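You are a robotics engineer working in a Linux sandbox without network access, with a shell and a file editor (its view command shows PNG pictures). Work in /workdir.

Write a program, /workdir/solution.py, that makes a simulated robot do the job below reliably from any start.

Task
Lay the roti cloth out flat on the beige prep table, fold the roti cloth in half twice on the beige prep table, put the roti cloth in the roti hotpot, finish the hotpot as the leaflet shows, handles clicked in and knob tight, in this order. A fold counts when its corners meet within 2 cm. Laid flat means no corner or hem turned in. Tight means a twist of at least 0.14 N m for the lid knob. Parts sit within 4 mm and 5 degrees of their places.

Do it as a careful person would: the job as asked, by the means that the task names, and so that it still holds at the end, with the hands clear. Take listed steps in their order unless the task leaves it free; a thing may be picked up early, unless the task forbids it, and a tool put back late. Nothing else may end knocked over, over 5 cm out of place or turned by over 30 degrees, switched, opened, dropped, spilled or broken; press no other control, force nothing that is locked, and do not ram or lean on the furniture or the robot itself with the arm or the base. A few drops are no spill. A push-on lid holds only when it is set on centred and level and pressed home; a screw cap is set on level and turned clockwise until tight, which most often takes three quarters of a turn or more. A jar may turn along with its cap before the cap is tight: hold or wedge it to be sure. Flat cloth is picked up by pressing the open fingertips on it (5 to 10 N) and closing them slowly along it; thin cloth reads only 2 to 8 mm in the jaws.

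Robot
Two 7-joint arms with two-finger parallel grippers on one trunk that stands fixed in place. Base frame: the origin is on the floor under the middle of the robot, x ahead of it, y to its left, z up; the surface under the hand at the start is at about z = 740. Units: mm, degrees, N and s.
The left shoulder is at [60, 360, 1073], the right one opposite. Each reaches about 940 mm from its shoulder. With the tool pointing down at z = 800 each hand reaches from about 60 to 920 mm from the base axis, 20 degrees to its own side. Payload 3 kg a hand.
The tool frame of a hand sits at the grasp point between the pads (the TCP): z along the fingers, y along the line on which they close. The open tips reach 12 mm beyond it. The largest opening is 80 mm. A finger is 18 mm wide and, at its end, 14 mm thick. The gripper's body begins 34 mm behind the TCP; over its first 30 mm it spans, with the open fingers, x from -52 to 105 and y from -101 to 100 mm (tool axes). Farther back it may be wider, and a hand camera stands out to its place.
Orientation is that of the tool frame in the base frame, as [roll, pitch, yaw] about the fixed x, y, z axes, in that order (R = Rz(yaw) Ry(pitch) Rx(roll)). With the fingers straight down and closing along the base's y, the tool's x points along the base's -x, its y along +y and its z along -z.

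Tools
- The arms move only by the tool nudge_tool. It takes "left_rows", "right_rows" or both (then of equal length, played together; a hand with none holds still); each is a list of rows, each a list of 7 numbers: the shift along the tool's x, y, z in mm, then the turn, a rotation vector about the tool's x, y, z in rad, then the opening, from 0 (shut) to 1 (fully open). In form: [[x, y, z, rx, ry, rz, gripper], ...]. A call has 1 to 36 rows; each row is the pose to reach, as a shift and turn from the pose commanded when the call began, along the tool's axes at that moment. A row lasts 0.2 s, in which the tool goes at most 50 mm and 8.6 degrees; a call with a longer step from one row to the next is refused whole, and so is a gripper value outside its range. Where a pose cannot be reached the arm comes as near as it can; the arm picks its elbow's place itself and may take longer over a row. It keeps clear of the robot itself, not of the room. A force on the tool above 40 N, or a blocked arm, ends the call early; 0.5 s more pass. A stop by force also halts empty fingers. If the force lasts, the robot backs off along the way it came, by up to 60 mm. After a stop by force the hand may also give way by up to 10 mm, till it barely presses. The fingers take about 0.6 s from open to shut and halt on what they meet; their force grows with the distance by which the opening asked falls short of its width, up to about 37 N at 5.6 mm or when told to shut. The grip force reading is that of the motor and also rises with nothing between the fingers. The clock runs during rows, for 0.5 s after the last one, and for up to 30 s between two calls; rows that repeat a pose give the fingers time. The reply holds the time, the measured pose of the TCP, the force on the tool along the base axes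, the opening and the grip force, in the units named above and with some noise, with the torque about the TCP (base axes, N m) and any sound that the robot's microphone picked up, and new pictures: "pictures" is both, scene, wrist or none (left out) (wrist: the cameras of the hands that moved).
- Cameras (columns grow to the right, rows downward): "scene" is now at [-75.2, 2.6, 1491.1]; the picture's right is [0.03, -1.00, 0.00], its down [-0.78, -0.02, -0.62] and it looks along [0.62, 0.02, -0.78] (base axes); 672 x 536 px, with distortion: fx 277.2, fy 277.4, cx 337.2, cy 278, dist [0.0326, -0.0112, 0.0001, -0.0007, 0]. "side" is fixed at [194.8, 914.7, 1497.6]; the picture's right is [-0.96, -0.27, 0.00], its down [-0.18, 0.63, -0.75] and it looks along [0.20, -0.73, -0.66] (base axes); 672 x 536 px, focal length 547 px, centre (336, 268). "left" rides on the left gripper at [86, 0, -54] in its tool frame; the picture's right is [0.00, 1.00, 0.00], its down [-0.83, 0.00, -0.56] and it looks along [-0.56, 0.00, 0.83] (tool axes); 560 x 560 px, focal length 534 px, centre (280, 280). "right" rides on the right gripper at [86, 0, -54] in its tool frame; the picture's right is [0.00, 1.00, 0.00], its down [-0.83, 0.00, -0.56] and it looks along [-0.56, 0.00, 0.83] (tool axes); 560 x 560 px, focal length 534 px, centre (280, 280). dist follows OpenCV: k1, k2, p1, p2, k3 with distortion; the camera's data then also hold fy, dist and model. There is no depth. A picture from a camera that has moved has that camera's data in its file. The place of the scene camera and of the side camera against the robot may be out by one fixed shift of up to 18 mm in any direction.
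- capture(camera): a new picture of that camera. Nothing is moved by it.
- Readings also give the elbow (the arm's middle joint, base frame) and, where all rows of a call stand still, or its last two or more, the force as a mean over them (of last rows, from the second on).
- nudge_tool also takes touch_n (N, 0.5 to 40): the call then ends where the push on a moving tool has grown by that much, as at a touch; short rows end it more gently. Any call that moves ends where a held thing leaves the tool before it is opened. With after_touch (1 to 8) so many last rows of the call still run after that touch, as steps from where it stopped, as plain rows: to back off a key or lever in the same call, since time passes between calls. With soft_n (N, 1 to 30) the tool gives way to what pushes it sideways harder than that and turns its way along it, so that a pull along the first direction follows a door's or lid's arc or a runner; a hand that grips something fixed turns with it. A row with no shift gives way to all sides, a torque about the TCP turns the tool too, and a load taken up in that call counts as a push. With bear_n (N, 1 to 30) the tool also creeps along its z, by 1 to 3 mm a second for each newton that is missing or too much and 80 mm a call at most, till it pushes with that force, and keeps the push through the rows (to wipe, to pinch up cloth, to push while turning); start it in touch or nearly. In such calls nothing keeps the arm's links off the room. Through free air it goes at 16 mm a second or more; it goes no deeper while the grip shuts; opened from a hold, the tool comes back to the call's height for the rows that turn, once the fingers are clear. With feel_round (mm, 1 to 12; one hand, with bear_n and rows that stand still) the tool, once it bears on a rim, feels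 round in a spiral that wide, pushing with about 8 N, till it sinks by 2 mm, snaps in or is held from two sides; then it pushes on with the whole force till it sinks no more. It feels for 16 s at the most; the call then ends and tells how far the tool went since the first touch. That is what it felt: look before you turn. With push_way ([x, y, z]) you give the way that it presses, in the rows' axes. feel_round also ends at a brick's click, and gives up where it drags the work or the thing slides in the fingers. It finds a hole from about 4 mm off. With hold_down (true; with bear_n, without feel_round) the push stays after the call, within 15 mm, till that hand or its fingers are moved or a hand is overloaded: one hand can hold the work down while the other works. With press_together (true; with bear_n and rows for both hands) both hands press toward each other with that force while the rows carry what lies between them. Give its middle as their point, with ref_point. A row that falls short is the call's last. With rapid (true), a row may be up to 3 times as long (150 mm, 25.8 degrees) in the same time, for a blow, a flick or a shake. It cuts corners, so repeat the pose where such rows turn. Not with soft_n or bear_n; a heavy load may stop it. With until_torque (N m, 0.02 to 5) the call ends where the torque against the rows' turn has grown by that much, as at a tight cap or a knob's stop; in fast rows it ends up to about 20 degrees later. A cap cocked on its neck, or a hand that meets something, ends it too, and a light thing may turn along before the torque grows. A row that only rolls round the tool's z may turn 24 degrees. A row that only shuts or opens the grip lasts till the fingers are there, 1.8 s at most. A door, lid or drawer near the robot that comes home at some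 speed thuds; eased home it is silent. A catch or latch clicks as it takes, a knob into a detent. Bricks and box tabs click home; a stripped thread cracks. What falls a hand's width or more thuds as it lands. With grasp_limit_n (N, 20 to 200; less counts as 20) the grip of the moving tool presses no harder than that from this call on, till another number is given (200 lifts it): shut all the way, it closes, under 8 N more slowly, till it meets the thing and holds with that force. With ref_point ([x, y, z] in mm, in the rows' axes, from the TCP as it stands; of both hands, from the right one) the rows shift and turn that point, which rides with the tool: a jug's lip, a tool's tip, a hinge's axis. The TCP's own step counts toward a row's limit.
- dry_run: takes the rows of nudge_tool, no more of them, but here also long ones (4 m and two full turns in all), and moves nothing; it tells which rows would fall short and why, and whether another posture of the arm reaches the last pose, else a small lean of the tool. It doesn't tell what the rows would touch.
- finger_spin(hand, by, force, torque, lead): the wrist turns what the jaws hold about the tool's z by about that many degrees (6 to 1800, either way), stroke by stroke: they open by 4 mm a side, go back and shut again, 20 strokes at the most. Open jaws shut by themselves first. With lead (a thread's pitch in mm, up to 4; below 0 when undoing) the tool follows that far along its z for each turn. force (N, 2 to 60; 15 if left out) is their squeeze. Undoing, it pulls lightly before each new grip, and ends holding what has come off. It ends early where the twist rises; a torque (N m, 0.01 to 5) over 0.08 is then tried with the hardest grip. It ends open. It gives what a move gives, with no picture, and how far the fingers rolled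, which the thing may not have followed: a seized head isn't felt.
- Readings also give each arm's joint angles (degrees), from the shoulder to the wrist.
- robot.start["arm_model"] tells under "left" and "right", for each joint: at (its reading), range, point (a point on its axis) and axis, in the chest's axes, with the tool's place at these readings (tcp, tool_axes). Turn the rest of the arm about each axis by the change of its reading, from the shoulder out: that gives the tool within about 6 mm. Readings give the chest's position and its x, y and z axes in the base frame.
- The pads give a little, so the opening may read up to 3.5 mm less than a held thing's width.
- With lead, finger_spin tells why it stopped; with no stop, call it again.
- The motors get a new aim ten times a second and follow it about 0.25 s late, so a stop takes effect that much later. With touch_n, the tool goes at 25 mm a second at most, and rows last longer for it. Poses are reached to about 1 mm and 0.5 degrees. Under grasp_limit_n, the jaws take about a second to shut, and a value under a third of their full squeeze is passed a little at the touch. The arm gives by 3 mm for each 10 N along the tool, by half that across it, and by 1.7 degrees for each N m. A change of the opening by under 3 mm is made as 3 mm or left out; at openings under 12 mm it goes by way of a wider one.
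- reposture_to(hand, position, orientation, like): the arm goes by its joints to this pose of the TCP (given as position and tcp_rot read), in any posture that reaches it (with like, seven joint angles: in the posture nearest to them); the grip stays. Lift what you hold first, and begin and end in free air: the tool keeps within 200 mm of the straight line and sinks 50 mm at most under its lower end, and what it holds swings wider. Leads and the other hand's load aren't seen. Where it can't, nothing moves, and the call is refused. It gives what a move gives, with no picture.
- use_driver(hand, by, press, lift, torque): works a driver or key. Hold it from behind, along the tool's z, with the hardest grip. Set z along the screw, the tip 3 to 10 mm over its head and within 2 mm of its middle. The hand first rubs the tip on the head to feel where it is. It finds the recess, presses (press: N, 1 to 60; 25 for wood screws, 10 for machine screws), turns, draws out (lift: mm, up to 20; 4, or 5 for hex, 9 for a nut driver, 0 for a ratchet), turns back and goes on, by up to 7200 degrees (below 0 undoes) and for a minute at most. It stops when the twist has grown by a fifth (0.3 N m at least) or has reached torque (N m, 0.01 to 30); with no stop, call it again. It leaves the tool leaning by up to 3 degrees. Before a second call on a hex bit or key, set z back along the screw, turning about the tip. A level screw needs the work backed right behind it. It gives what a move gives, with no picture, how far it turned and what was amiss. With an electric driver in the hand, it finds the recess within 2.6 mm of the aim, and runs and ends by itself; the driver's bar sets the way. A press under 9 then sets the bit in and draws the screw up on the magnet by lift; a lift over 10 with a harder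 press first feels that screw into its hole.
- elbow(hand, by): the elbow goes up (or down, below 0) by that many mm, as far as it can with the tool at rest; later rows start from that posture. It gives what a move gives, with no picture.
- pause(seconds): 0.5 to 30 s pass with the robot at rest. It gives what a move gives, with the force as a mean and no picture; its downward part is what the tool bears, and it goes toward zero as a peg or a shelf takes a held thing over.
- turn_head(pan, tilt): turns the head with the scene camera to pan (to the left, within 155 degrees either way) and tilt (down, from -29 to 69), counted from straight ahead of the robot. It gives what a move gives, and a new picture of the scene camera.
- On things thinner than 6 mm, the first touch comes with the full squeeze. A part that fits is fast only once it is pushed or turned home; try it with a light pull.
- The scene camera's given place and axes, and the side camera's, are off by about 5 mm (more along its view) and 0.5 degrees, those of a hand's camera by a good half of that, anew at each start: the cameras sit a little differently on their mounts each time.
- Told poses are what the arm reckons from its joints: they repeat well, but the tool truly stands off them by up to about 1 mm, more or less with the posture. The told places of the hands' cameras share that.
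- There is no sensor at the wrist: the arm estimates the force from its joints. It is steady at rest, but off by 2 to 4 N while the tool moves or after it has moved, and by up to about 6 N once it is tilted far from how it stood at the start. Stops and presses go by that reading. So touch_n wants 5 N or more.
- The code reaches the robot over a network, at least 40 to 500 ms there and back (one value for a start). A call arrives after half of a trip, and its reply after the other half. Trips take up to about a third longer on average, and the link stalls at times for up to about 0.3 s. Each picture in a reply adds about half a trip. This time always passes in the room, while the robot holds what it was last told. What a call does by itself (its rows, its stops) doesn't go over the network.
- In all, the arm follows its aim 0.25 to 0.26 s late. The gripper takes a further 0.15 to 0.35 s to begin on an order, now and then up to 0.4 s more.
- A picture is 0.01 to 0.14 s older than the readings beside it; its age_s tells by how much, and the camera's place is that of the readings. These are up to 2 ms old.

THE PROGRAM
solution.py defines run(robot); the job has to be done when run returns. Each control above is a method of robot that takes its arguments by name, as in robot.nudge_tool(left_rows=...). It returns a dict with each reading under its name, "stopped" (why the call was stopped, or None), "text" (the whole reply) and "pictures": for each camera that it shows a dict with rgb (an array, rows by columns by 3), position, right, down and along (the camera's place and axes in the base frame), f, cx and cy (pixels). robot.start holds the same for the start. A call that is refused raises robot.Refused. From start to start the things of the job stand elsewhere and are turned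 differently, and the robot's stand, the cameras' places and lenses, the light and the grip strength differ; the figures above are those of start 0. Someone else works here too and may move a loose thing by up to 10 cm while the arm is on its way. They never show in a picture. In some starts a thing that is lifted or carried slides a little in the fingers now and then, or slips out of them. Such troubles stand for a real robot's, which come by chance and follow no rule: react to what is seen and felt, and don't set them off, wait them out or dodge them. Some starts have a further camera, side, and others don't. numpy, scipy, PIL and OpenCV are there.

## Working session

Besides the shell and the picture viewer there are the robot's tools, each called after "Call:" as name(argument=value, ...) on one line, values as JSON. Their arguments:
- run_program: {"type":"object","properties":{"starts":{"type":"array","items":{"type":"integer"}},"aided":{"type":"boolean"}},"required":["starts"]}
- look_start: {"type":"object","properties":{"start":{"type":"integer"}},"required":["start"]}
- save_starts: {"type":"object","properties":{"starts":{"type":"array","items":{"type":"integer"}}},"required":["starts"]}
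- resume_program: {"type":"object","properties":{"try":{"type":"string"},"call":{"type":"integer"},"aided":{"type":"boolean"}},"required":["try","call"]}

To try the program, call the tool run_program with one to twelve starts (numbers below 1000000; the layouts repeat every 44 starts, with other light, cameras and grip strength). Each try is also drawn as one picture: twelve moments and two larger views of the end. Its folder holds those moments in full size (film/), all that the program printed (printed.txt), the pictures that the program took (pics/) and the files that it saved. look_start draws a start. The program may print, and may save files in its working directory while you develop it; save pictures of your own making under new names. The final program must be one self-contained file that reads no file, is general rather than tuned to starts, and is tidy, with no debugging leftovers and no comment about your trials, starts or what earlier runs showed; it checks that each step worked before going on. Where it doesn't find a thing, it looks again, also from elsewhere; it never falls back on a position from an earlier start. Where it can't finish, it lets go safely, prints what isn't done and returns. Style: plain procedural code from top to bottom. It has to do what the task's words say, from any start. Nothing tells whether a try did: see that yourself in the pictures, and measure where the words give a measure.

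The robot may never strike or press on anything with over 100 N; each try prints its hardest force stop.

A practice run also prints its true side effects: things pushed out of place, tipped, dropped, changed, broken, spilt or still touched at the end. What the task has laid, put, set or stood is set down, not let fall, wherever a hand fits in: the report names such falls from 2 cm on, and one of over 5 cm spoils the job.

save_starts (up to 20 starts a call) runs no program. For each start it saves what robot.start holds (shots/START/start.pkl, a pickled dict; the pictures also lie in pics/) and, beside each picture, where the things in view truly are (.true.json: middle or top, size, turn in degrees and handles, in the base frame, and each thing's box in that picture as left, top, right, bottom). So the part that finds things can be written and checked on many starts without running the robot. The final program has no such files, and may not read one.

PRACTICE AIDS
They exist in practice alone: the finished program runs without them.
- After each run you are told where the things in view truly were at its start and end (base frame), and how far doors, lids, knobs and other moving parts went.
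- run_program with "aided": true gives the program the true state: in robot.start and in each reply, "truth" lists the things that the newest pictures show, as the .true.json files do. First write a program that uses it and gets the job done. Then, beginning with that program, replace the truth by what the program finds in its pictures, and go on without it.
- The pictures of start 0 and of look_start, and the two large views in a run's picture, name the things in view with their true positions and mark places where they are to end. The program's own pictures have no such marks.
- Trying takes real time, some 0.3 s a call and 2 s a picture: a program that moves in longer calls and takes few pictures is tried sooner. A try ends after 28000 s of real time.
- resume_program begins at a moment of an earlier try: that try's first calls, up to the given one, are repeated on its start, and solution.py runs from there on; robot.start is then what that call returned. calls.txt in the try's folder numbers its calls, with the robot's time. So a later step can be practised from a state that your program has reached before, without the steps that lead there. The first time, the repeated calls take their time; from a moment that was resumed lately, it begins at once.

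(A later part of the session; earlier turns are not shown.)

View /workdir/dev/v.png

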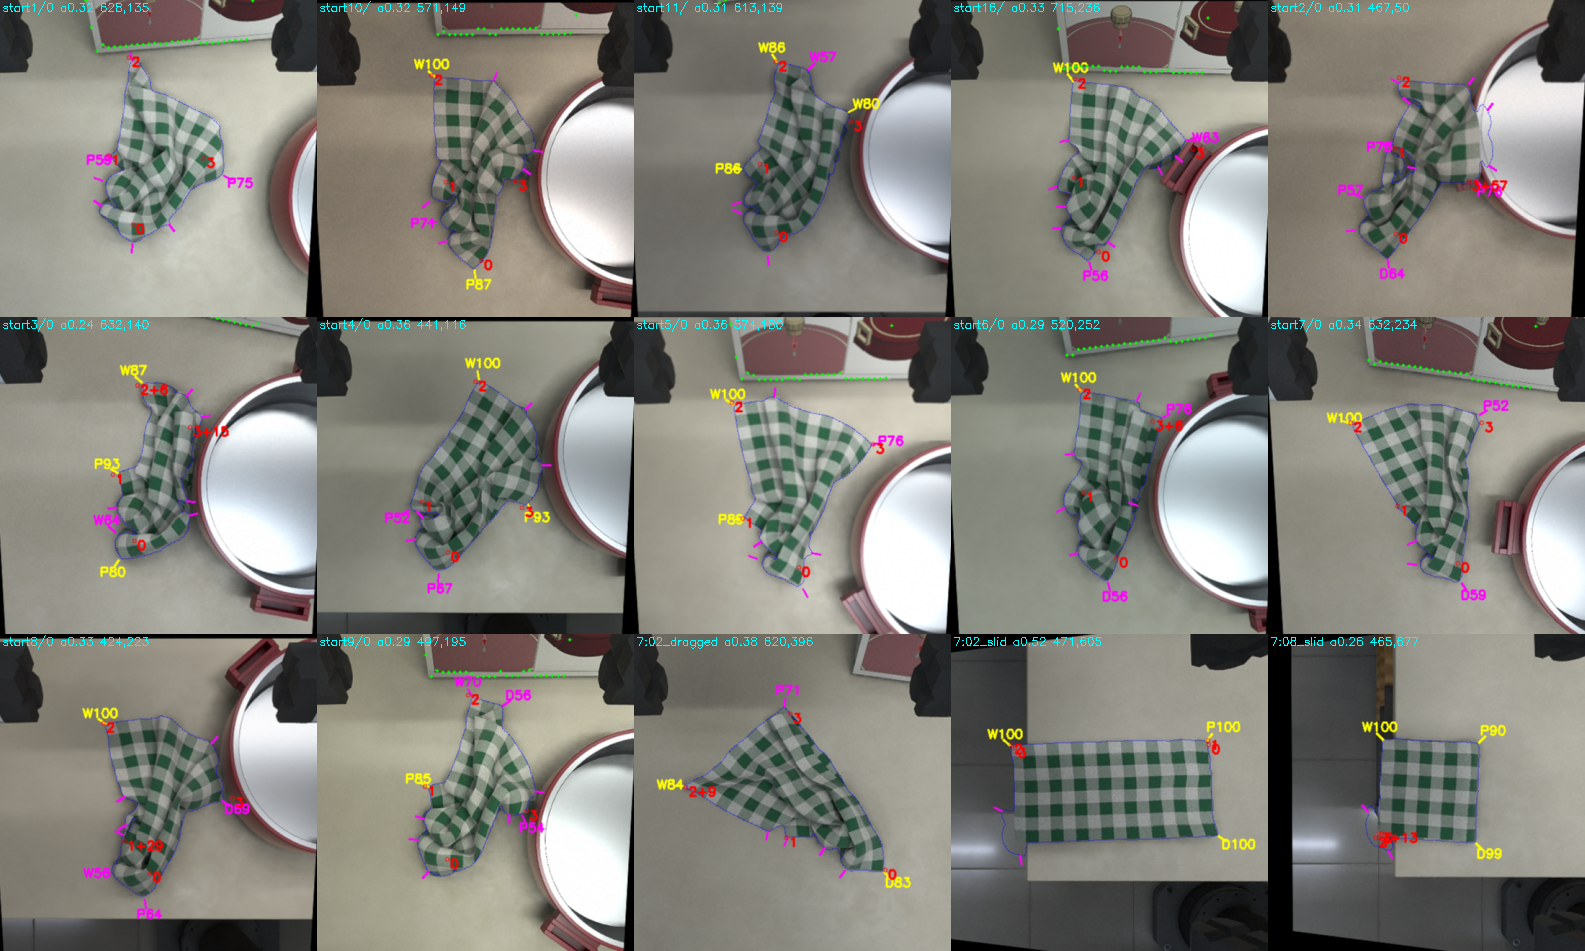

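```bash
cd /workdir; ls; ls src dev; cat src/head.py src/arm.py
```

```text
dev
pics
runs
shots
solution.py
src
start0
dev:
a1.py
a2.py
a3.py
crop.py
dbg.py
e1.py
e10.py
e11.py
e12.py
e13.py
e14.py
e15.py
e16.py
e17.py
e18.py
e19.py
e2.py
e20.py
e21.py
e22.py
e23.py
e24.py
e25.py
e26.py
e27.py
e28.py
e29.py
e3.py
e30.py
e31.py
e32.py
e33.py
e34.py
e35.py
e4.py
e5.py
e6.py
e7.py
e8.py
e9.py
lib0.py
lib1.py
m0.png
m12.png
m24.png
m36.png
mk.sh
mont.py
show.sh
summ.py
summ2.py
t1.py
tri.py
ts.py
v.png
v2.png
vis.py

src:
arm.py
head.py
see.py
"""Spread the roti cloth, fold it twice, lay it in the hotpot and finish the hotpot.

Lengths are in mm and angles in degrees, in the base frame. A pose is [x, y, z, yaw, tilt, roll]
of the TCP; with the three angles at 0 the fingers point down, close along y and have their camera at -x.
"""
import itertools

import cv2
import numpy as np
from scipy import ndimage, optimize
from scipy.spatial.distance import cdist
from scipy.spatial.transform import Rotation

HANDS = ("left", "right")
SHOULDER = {"left": np.array([60.0, 360.0, 1073.0]), "right": np.array([60.0, -360.0, 1073.0])}
SIDE_OF = {"left": 1, "right": -1}
FINGERS_DOWN = np.diag([-1.0, 1.0, -1.0])
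TIP = 12.0
CAMERA_AT = np.array([86.0, 0.0, -54.0])
CAMERA_TILT = 34.2
BODY = np.array([[x, y, -34] for x in (-22, 22) for y in range(-101, 102, 25)]
                + [[-52, y, -48] for y in (-40, 0, 40)]
                + [[x, y, -45] for x in (55, 80, 105) for y in (-22, 22)]
                + [[55 * np.cos(a), 55 * np.sin(a), z] for a in np.arange(8) * np.pi / 4 for z in (-110, -170, -230)])
PLAN = 640

TABLE = 740.0
SIDE = 275.0
CHECK = SIDE / 16
CORNER_FIT = 0.8

POT_RADIUS, POT_FLOOR, POT_RIM = 132.0, 752.0, 810.0
SOCKET_RADIUS, SOCKET_TOP = 149.0, 790.0

now = {}
grip = {}
world = {"tint": {}, "camera error": {hand: np.zeros(2) for hand in HANDS}, "leaflet": np.zeros((0, 2))}


class GiveUp(Exception):
    pass


# ---------------------------------------------------------------- geometry

def unit(vector):
    return np.asarray(vector, float) / max(np.linalg.norm(vector), 1e-9)


def heading(vector):
    return float(np.degrees(np.arctan2(vector[1], vector[0])))


def toward(angle):
    return np.array([np.cos(np.radians(angle)), np.sin(np.radians(angle))])


def turned(vector, angle):
    return vector[0] * toward(angle) + vector[1] * toward(angle + 90)


def wrap(angle, period=360.0):
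    return (angle + period / 2) % period - period / 2


def axes(pose):
    return Rotation.from_euler("ZYX", pose[3:6], degrees=True).as_matrix() @ FINGERS_DOWN


def bearing(hand, place):
    return heading(np.asarray(place[:2]) - SHOULDER[hand][:2])


def middle_yaw(hand, place):
    """The yaw at which the wrist has as much room to turn one way as the other."""
    return bearing(hand, place) - 45 * SIDE_OF[hand]


def make_pose(hand, place, z, yaw, tilt=0.0, roll=0.0):
    middle = middle_yaw(hand, place)
    return np.array([place[0], place[1], z, middle + wrap(yaw - middle), tilt, roll])


def tip_pose(hand, place, height, yaw, tilt=0.0, roll=0.0):
    """The pose that has the fingertips at this place, so high above the table."""
    pose = make_pose(hand, place, TABLE + height + 7 * abs(np.sin(np.radians(tilt))), yaw, tilt, roll)
    pose[:3] -= TIP * axes(pose)[:, 2]
    return pose


def pose_of(hand):
    matrix = Rotation.from_euler("xyz", now[hand + "_tcp_rot"], degrees=True).as_matrix()
    place = now[hand + "_position"]
    return make_pose(hand, place, place[2], *Rotation.from_matrix(matrix @ FINGERS_DOWN).as_euler("ZYX", degrees=True))


def shifted(pose, x=0.0, y=0.0, z=0.0, yaw=0.0):
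    return pose + np.array([x, y, z, yaw, 0, 0])


def at_least(pose, z):
    return shifted(pose, z=max(z - pose[2], 0))


def within_reach(hand, pose):
    fingers = axes(pose)[:, 2]
    wrist = pose[:3] - 207 * fingers - SHOULDER[hand]
    along = wrist @ fingers
    stretch = np.hypot(np.linalg.norm(wrist - along * fingers) - 88, along)
    return stretch < 698 and abs(pose[3] - middle_yaw(hand, pose)) < 156


def leaning(hand, place, height, yaw):
    """A tip pose, leaned toward the shoulder as far as the reach calls for."""
    way = toward(bearing(hand, place) + 180 - yaw)
    for lean in range(0, 52, 2):
        pose = tip_pose(hand, place, height, yaw, lean * way[0], -lean * way[1])
        if within_reach(hand, pose):
            break
    return pose


def body_of(pose):
    return pose[:3] + BODY @ axes(pose).T


def has_room(hand, pose):
    """Whether the arm reaches the pose with its hand clear of the table, the pot and the leaflet."""
    fingers = pose[:3] + np.array([[0, y, TIP] for y in (-45, 0, 45)]) @ axes(pose).T
    body = body_of(pose)
    points = np.vstack([body, fingers])
    radial, lateral = np.abs(turned_all(points[:, :2] - world["pot"]["centre"], -world["pot"]["sockets"])).T
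    in_pot = (np.hypot(radial, lateral) < POT_RADIUS + 14) & (points[:, 2] < POT_RIM + 8)
    in_socket = (radial < SOCKET_RADIUS + 26) & (lateral < 48) & (points[:, 2] < SOCKET_TOP + 8)
    past_foot = points[:, None, 0] - 0.5 * (points[:, None, 2] - TABLE) - world["leaflet"][:, 0]
    in_leaflet = (past_foot > -14) & (np.abs(points[:, None, 1] - world["leaflet"][:, 1]) < 25)
    return within_reach(hand, pose) and body[:, 2].min() > TABLE + 8 and not (in_pot.any() or in_socket.any() or in_leaflet.any())


def turned_all(points, angle):
    return points @ np.array([toward(angle), toward(angle + 90)])


def hands_apart(poses):
    return cdist(body_of(poses["left"]), body_of(poses["right"])).min() > 34


# ---------------------------------------------------------------- moving the arms

def gap_of(hand):
    return now[hand + "_finger_gap"]


def play(robot, tracks, gaps=None, **options):
    """Play a pose a row for each hand, with a finger gap a row if given. Tells whether nothing stopped it."""
    count = len(next(iter(tracks.values())))
    base = {hand: pose_of(hand) for hand in tracks}
    for first in range(0, count, 36):
        rows = {}
        for hand, track in tracks.items():
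            frame, rows[hand + "_rows"] = axes(base[hand]), []
            for index in range(first, min(first + 36, count)):
                grip[hand] = grip[hand] if gaps is None else gaps[index]
                shift = frame.T @ (track[index][:3] - base[hand][:3])
                turn = Rotation.from_matrix(frame.T @ axes(track[index])).as_rotvec()
                rows[hand + "_rows"].append([*map(float, shift), *map(float, turn), float(grip[hand]) / 80])
            base[hand] = track[index]
        now.update(robot.nudge_tool(**rows, **options))
        if now["stopped"]:
            return False
    return True


def move(robot, paths, step=45.0, hold=0, gap=None, **options):
    """Move the hands together through their waypoints. Tells whether they arrived."""
    paths = {hand: np.vstack([pose_of(hand), path]) for hand, path in paths.items()}
    legs = np.max([np.maximum(np.linalg.norm(np.diff(path[:, :3], axis=0), axis=1) / step,
                              np.abs(np.diff(path[:, 3:], axis=0)).sum(axis=1) / 8.2) for path in paths.values()], axis=0)
    marks = np.concatenate([[0], np.cumsum(np.ceil(legs + 1e-6))])
    ticks = np.concatenate([np.arange(1, marks[-1]), [marks[-1] - 0.25] * int(legs[-1] > 1), [marks[-1]] * (1 + hold)])
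    tracks = {hand: np.column_stack([np.interp(ticks, marks, column) for column in path.T]) for hand, path in paths.items()}
    free = play(robot, tracks, None if gap is None else [gap] * len(ticks), **options)
    misses = [pose_of(hand) - path[-1] for hand, path in paths.items()]
    return free and all(np.linalg.norm(miss[:3]) < 12 and np.abs(wrap(miss[3:])).max() < 5 for miss in misses)


def rise(robot, hands, by):
    return move(robot, {hand: [shifted(pose_of(hand), z=by)] for hand in hands})


def ease_posture(robot, hand):
    """Bring the elbow back over the line from the shoulder to the hand, where it has drifted off."""
    joints, pose = now[hand + "_joint angles"], pose_of(hand)
    swing = -SIDE_OF[hand] * bearing(hand, pose)
    if abs(joints[2]) > 40 or abs(joints[0] - swing) > 50:
        try:
            now.update(robot.reposture_to(hand=hand, position=now[hand + "_position"], orientation=now[hand + "_tcp_rot"],
                                          like=[swing, 0, 0, 120, 0, 60, swing + SIDE_OF[hand] * pose[3]]))
        except robot.Refused:
            now.update(robot.elbow(hand=hand, by=150))


def go_high(robot, hand, pose, gap=None):
    """Go up clear of the things and on to a pose high over the table."""
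    for _ in range(3):
        arrived = move(robot, {hand: [at_least(pose_of(hand), 890), pose]}, gap=gap)
        if pose_of(hand)[2] > 950:
            ease_posture(robot, hand)
        if arrived:
            return True
    return False


def park(robot, hand):
    place = [400, 560] if hand == "left" else [400, -330]
    go_high(robot, hand, make_pose(hand, place, 1020, -90 * SIDE_OF[hand]))


def descend(robot, poses, gap):
    """Bring the hands down on these poses from straight above."""
    above = {hand: [at_least(pose_of(hand), 800), at_least(pose, min(pose_of(hand)[2], 885)), shifted(pose, z=10)]
             for hand, pose in poses.items()}
    return move(robot, above, gap=gap) and move(robot, {hand: [pose] for hand, pose in poses.items()})


def look(robot, hand, place, z=TABLE, distance=480.0, turn=None):
    """A picture straight down on a place, with the camera's error of mounting taken out."""
    if turn is None:
        turn = np.interp(np.linalg.norm(place - SHOULDER[hand][:2]), [350, 620], [85, 175])
    pose = make_pose(hand, place, z + distance, bearing(hand, place) - turn * SIDE_OF[hand], CAMERA_TILT)
    pose[:3] -= axes(pose) @ CAMERA_AT
    go_high(robot, hand, pose, gap=80 if grip[hand] > 0 else None)
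    now.update(robot.capture(camera=hand))
    picture = now["pictures"][hand]
    view = {name: np.array(picture[name], float) for name in ("position", "right", "down", "along", "f", "cx", "cy")}
    view["yaw"] = pose_of(hand)[3]
    view["position"][:2] -= turned(world["camera error"][hand], view["yaw"])
    view["planes"] = colour_planes(picture["rgb"])
    view["planes"] -= world["tint"].setdefault(hand, table_tint(view["planes"]))
    view["clear"] = np.ones(view["planes"].shape[:2], np.uint8)
    for finger in (-1, 1):
        column = view["cx"] + finger * (5.2 * gap_of(hand) / 2 + 35)
        cv2.rectangle(view["clear"], (int(column) - 80, 412), (int(column) + 80, 560), 0, -1)
    return view


def calibrate(robot, hand, locate, place, z):
    """Find the camera's error from one thing seen with the hand turned both ways, and give the thing's place."""
    views = [look(robot, hand, place, z, turn=turn) for turn in (-75, 95)]
    seen = [locate(view) for view in views]
    if seen[0] is None or seen[1] is None:
        return None
    frames = [np.column_stack([toward(view["yaw"]), toward(view["yaw"] + 90)]) for view in views]
    error = np.linalg.solve(frames[0] - frames[1], seen[0] - seen[1])
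    if np.linalg.norm(error) > 15:
        return None
    world["camera error"][hand] = world["camera error"][hand] + error
    return seen[0] - frames[0] @ error
```

```bash
cd /workdir; cat src/see.py; cat dev/ts.py dev/t1.py
```

```text
# ---------------------------------------------------------------- pictures

def colour_planes(rgb):
    """Log green over red, log blue over green and log brightness."""
    logs = np.log(cv2.GaussianBlur(rgb.astype(np.float32), (0, 0), 0.9) + 4)
    return np.dstack([logs[..., 1] - logs[..., 0], logs[..., 2] - logs[..., 1], logs.mean(axis=2)])


def table_tint(planes):
    """The commonest colour of the brighter half of a picture."""
    bright = planes[planes[..., 2] > np.median(planes[..., 2])]
    counts = np.histogram2d(bright[:, 0], bright[:, 1], bins=120, range=[[-0.3, 0.3]] * 2)[0]
    peak = np.unravel_index(cv2.GaussianBlur(counts, (0, 0), 2).argmax(), counts.shape)
    return np.array([peak[0] * 0.005 - 0.2975, peak[1] * 0.005 - 0.2975, 0.0])


def plan_of(view, z):
    """The picture laid onto the level z, one pixel a millimetre, columns along x and rows along y."""
    origin = view["position"][:2] + view["along"][:2] * (z - view["position"][2]) / view["along"][2] - PLAN / 2
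    x, y = np.meshgrid(origin[0] + np.arange(PLAN), origin[1] + np.arange(PLAN))
    rays = np.dstack([x, y, np.full_like(x, z)]) - view["position"]
    column = (view["cx"] - 0.5 + view["f"] * (rays @ view["right"]) / (rays @ view["along"])).astype(np.float32)
    row = (view["cy"] - 0.5 + view["f"] * (rays @ view["down"]) / (rays @ view["along"])).astype(np.float32)
    green, blue, light = cv2.split(cv2.remap(view["planes"], column, row, cv2.INTER_LINEAR))
    seen = cv2.remap(view["clear"], column, row, cv2.INTER_NEAREST) > 0
    return {"origin": origin, "x": x, "y": y, "green": green, "blue": blue, "light": light, "seen": seen}


def sample(image, plan, points):
    at = np.asarray(points) - plan["origin"]
    return ndimage.map_coordinates(np.asarray(image, np.float32), [at[..., 1], at[..., 0]], order=1)


def disc(radius):
    return cv2.getStructuringElement(cv2.MORPH_ELLIPSE, (2 * radius + 1, 2 * radius + 1))


def grown(mask, radius):
    change = cv2.dilate if radius > 0 else cv2.erode
    return change(mask.astype(np.uint8), disc(abs(radius))) > 0


def largest(mask):
    labels, count = ndimage.label(mask)
    return labels == 1 + np.bincount(labels.ravel())[1:].argmax() if count else mask


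def outline_of(mask, plan):
    contour = max(cv2.findContours(mask.astype(np.uint8), cv2.RETR_EXTERNAL, cv2.CHAIN_APPROX_NONE)[0], key=len)
    points = contour[:, 0] + plan["origin"]
    lengths = np.concatenate([[0], np.cumsum(np.linalg.norm(np.diff(points, axis=0), axis=1))])
    steps = np.arange(0, lengths[-1], 1.0)
    even = np.column_stack([np.interp(steps, lengths, column) for column in points.T])
    return ndimage.gaussian_filter1d(even[::-1], 1.5, axis=0, mode="wrap")


def bare_table(plan):
    return plan["seen"] & (np.abs(plan["green"] + plan["blue"]) < 0.045) & (np.abs(plan["green"]) < 0.04)


def reds(plan):
    return plan["seen"] & (plan["green"] < -0.35) & (plan["blue"] > -0.08)


# ---------------------------------------------------------------- finding the things

def find_table_corner(view):
    """Where the table's front edge meets its left edge."""
    plan = plan_of(view, TABLE)
    table = ndimage.binary_fill_holes(largest(grown(grown(bare_table(plan), -3), 3)))
    corner, light, seen = [], np.exp(plan["light"]), grown(plan["seen"], -12)
    for axis, way in ((0, lambda image: image), (1, lambda image: image.T[:, ::-1])):
        first = way(table).argmax(axis=1)
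        lines = np.flatnonzero(way(table).any(axis=1) & way(seen)[np.arange(PLAN), first])
        if len(lines) < 60:
            return None
        edge = int(np.median(first[lines]))
        lines = lines[np.abs(first[lines] - edge) < 5]
        if len(lines) < 50:
            return None
        rises = np.diff(np.median(way(light)[lines, edge - 7:edge + 8], axis=0)).clip(0) ** 2
        edge += rises @ (np.arange(14) - 6.5) / rises.sum()
        corner.append(plan["origin"][axis] + (PLAN - 1 - edge if axis else edge))
    return np.array(corner)


def ring_kernel(inner, outer):
    radius = np.hypot(*np.mgrid[-150:151, -150:151])
    ring = ((radius >= inner) & (radius <= outer)).astype(np.float32)
    return ring / ring.sum()


def fit_circle(plan, image, centre, radii):
    """The circle along the steepest rise of the image outward, and the share of rays that agree with it."""
    ways = np.array([toward(angle) for angle in range(0, 360, 3)])
    steps = np.arange(radii[0], radii[1], 0.25)
    rays = centre + steps[None, :, None] * ways[:, None]
    rises = ndimage.gaussian_filter1d(sample(image, plan, rays), 3, axis=1, order=1)
    good = (sample(plan["seen"], plan, rays).min(axis=1) > 0.99) & (rises.max(axis=1) > 0.3 * np.median(rises.max(axis=1)))
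    points = rays[np.arange(len(ways)), rises.argmax(axis=1)][good]
    if len(points) < 30:
        return centre, 0.0, 0.0
    fit = optimize.least_squares(lambda c: np.linalg.norm(points - c[:2], axis=1) - c[2],
                                 [*centre, np.median(np.linalg.norm(points - centre, axis=1))], loss="cauchy", f_scale=0.6)
    return fit.x[:2], fit.x[2], (np.abs(fit.fun) < 1.5).sum() / len(ways)


def find_pot(view):
    """The middle of the open pot's rim and the heading of its sockets."""
    plan = plan_of(view, POT_RIM)
    red = reds(plan).astype(np.float32)
    score = cv2.filter2D(red, -1, ring_kernel(126, 131) - ring_kernel(95, 118), borderType=cv2.BORDER_CONSTANT)
    _, best, _, at = cv2.minMaxLoc(score)
    if best < 0.3:
        return None
    centre, radius, share = fit_circle(plan, -plan["green"], plan["origin"] + at, (116, 131))
    if share < 0.3:
        return None
    plan = plan_of(view, SOCKET_TOP)
    angles = np.arange(0, 180, 0.25)
    block = np.array([[side * r, t] for side in (-1, 1) for r in (152, 156, 158.5) for t in range(-32, 33, 2)])
    beside = np.array([[side * r, t] for side in (-1, 1) for r in (152, 156, 158.5) for t in (-40, -38, -36, 36, 38, 40)])
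    red = cv2.GaussianBlur(reds(plan).astype(np.float32), (0, 0), 1.0)
    inside, outside = (sample(red, plan, centre + np.array([turned_all(part, a) for a in angles])).mean(axis=1)
                       for part in (block, beside))
    return {"centre": centre, "sockets": angles[(inside - 0.5 * outside).argmax()], "radius": radius, "whole": share > 0.7}


def leaflet_foot(view, cloth):
    """Points along the near edge of what stands behind the cloth and the pot."""
    plan = cloth["plan"]
    from_pot = np.hypot(plan["x"] - world["pot"]["centre"][0], plan["y"] - world["pot"]["centre"][1])
    other = plan["seen"] & ~bare_table(plan) & ~grown(cloth["mask"], 4) & (from_pot > 205)
    other = grown(grown(other & (plan["x"] > world["pot"]["centre"][0] + POT_RADIUS), -4), 4)
    lines = np.flatnonzero(other.any(axis=1))[::8]
    return plan["origin"] + np.column_stack([other.argmax(axis=1)[lines], lines])


def cloth_mask(plan):
    shade = cv2.GaussianBlur(plan["green"] - plan["blue"], (0, 0), 1.0)
    cool = cv2.GaussianBlur(plan["green"] + plan["blue"], (0, 0), 1.2)
    dark = grown(grown(plan["seen"] & (plan["green"] > 0.3) & (shade > 0.4), -1), 1)
    dark &= largest(grown(dark, 25))
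    if dark.sum() < 400:
        return None, None
    bright = plan["seen"] & (plan["light"] - np.median(plan["light"][dark]) > 0.3)
    tinted = (shade > 0.045) & (plan["green"] > 0.05) & (cool > 0.06) & (bright | (plan["seen"] & (shade > 0.2)))
    tinted = dark | (grown(grown(tinted, -2), 2) & grown(dark, 34))
    white = (cool > 0.043) & (shade > -0.07) & bright & grown(tinted, 19)
    mask = ndimage.binary_fill_holes(largest(grown(grown(tinted | white, 1), -4)))
    return grown(mask, 3), tinted


def corner_at(plan, mask, levels, outline, index):
    """A bend of the outline, with a fit that tells how well its shape and checks match a corner of the cloth."""
    hems, anchors, bows = [], [], []
    for sign in (1, -1):
        points = outline[(index + sign * np.arange(6, 32)) % len(outline)]
        hems.append(unit(points[-6:].mean(axis=0) - points[:6].mean(axis=0)))
        anchors.append(points.mean(axis=0))
        bows.append(np.std(points @ turned(hems[-1], 90)))
    best = {"fit": 0.0, "tip": outline[index], "out": heading(-hems[0] - hems[1]), "kind": None}
    if not 50 < wrap(heading(hems[1]) - heading(hems[0])) < 120:
        return best
    tip = anchors[0] + hems[0] * np.linalg.solve(np.column_stack([hems[0], -hems[1]]), anchors[1] - anchors[0])[0]
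    blunt = np.linalg.norm(outline - tip, axis=1).min()
    flaws = 0.04 * max(blunt - 3.5, 0) + 0.15 * max(max(bows) - 0.7, 0)
    cells = np.array([k + part for k in range(3) for part in (0.22, 0.5, 0.78)])
    u, v = np.meshgrid(cells, cells, indexing="ij")
    for short_u, short_v in itertools.product((1.03, 0.95, 0.87), repeat=2):
        points = tip + CHECK * (short_u * u[..., None] * hems[0] + short_v * v[..., None] * hems[1])
        seen, inside = sample(levels, plan, points), sample(mask, plan, points)
        for odd_u, odd_v in itertools.product((0, 1), repeat=2):
            wanted = (u.astype(int) + odd_u) % 2 + (v.astype(int) + odd_v) % 2
            agree = inside * (np.abs(seen - wanted) < 0.5)
            fit = 0.7 * agree[:6, :6].mean() + 0.3 * agree.mean() - flaws
            if fit > best["fit"]:
                best.update(fit=fit, tip=tip, kind=(odd_u, odd_v), blunt=blunt)
    return best


def find_cloth(view, z=TABLE + 2):
    """The cloth's outline and its bends. A bend's kind tells which of its two hems begin in a green stripe."""
    plan = plan_of(view, z)
    mask, tinted = cloth_mask(plan)
    if mask is None:
        return None
    outline = outline_of(mask, plan)
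    ahead, behind = np.roll(outline, -18, axis=0) - outline, outline - np.roll(outline, 18, axis=0)
    bend = wrap(np.degrees(np.arctan2(ahead[:, 1], ahead[:, 0]) - np.arctan2(behind[:, 1], behind[:, 0])))
    bend = ndimage.gaussian_filter1d(bend, 2, mode="wrap")
    peaks = np.flatnonzero((bend > 40) & (bend == ndimage.maximum_filter1d(bend, 41, mode="wrap")))
    levels = np.interp(plan["green"] - plan["blue"], [-0.025, 0.08, 0.2, 0.55], [0, 1, 1.2, 2])
    return {"plan": plan, "mask": mask, "tinted": tinted, "outline": outline, "area": mask.sum() / SIDE ** 2,
            "centre": np.array([plan["x"][mask].mean(), plan["y"][mask].mean()]),
            "whole": not (grown(mask, 4) & ~plan["seen"]).any(),
            "bends": [corner_at(plan, mask, levels, outline, index) for index in peaks]}


import sys,glob,pickle,os
for n in ('head','arm','see'): exec(open(f'/workdir/src/{n}.py').read())
for n in ('cloth','pot'):
    if os.path.exists(f'/workdir/src/{n}.py'): exec(open(f'/workdir/src/{n}.py').read())
def mkview(d):
    p=d['pic']
    v={k:np.array(p[k],float) for k in('position','right','down','along','f','cx','cy')}; v['rgb']=p['rgb']
    if 'position' in d: v['position']=d['position']
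    pl=colour_planes(p['rgb']); v['planes']=(pl-(table_tint(pl) if d.get('tint') is None else d['tint'])).astype(np.float32)
    c=np.ones((560,560),np.uint8); c[412:,:117]=0; c[412:,-117:]=0; v['clear']=d.get('clear',c)
    return v
def load(f):
    d=pickle.load(open(f,'rb')); return d,mkview(d)
def rgbplan(v,z):
    w=dict(v); w['planes']=v['rgb'].astype(np.float32); p=plan_of(w,z); return np.dstack([p['light'],p['blue'],p['green']]).astype(np.uint8)
def draw(v,c,name,t=None,half=200,s=1.0,z=742,marks=()):
    im=np.ascontiguousarray(rgbplan(v,z).transpose(1,0,2)[::-1,::-1]); o=plan_of(v,z)['origin']
    px=lambda q:(int(round(PLAN-1-(q[1]-o[1]))),int(round(PLAN-1-(q[0]-o[0]))))
    m=(PLAN//2,PLAN//2); fs=.42/s
    if c:
        for q in c['outline'][::2]: im[px(q)[1]%PLAN,px(q)[0]%PLAN]=(255,0,0)
        for k in c['bends']:
            col=(0,255,255) if k['fit']>CORNER_FIT else (255,0,255)
            cv2.line(im,px(k['tip']),px(k['tip']+12*toward(k['out'])),col,2)
            if k['fit']>.5: cv2.putText(im,f"{'WPD'[sum(k['kind'])]}{k['fit']*100:.0f}",px(k['tip']+22*toward(k['out'])+[-4,14]),0,fs,col,1 if s>.8 else 2)
        m=px(c['centre'])
    for q in marks: cv2.circle(im,px(q),2,(0,255,0),-1)
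    if t:
        for i,k in enumerate(t['own_corners']):
            cv2.circle(im,px(k),3,(0,0,255),1); cv2.putText(im,f'{i}'+(f'+{int(k[2]-741)}' if k[2]>746 else ''),(px(k)[0]+4,px(k)[1]+12),0,fs,(0,0,255),1 if s>.8 else 2)
    im=cv2.resize(cv2.getRectSubPix(im,(2*half,2*half),m),None,fx=s,fy=s,interpolation=cv2.INTER_AREA)
    cv2.putText(im,name+(f" a{c['area']:.2f} {int(c['centre'][0])},{int(c['centre'][1])}" if c else ''),(2,11),0,.38,(255,255,0),1)
    return im
def grid(ims,cols,out='/workdir/dev/v.png'):
    ims=list(ims)
    while len(ims)%cols: ims.append(np.zeros_like(ims[0]))
    cv2.imwrite(out,np.vstack([np.hstack(ims[i:i+cols]) for i in range(0,len(ims),cols)]))
def tr(d,name,key='centre'): return [t for t in (d.get('truth') or []) if t['name']==name and key in t]
def cv(f,half,s):
    d,v=load(f); t=tr(d,'roti cloth')
    return draw(v,find_cloth(v),f.split('/')[-2].split('_start')[1]+':'+os.path.basename(f)[:-4],t[0] if t else None,half,s)
if __name__=='__main__':
    grid([cv(f,int(sys.argv[2]),float(sys.argv[3])) for f in sys.argv[4:]],int(sys.argv[1]))
exec(open('/workdir/dev/ts.py').read().split("if __name__")[0])
for f in sorted(glob.glob('runs/007_start*/04_pot.pkl')):
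    d,v=load(f); d2,v2=load(f.replace('04_pot','03_tray')); d['tint']=table_tint(colour_planes(d2['pic']['rgb'])); v=mkview(d)
    p=find_pot(v); t=tr(d,'roti hotpot')[0]
    print(f[9:17],p and ((p['centre']-t['centre'][:2]).round(1),round(wrap(p['sockets']-t['yaw']-90,180),1),round(p['radius'],1),p['whole']),v['position'].round())
for f in ['runs/057_start7/02_slid.pkl','runs/057_start7/06_done.pkl','runs/057_start7/08_slid.pkl','runs/053_start7/02_slid.pkl','runs/056_start7/01_pressed.pkl']:
    print(find_table_corner(load(f)[1]))
ims=[]
for f in sorted(glob.glob('runs/007_start*/01_cloth.pkl')):
    d,v=load(f); c=find_cloth(v); t=tr(d,'roti hotpot'); world['pot']={'centre':np.array(t[0]['centre'][:2]) if t else np.array([572,-145.])}
    ims.append(draw(v,c,f[9:17],tr(d,'roti cloth')[0],220,.72,marks=leaflet_foot(v,c)))
for f in ['runs/017_start7/02_dragged.pkl','runs/057_start7/02_slid.pkl','runs/057_start7/08_slid.pkl']: ims.append(cv(f,220,.72))
grid(ims,5)
```

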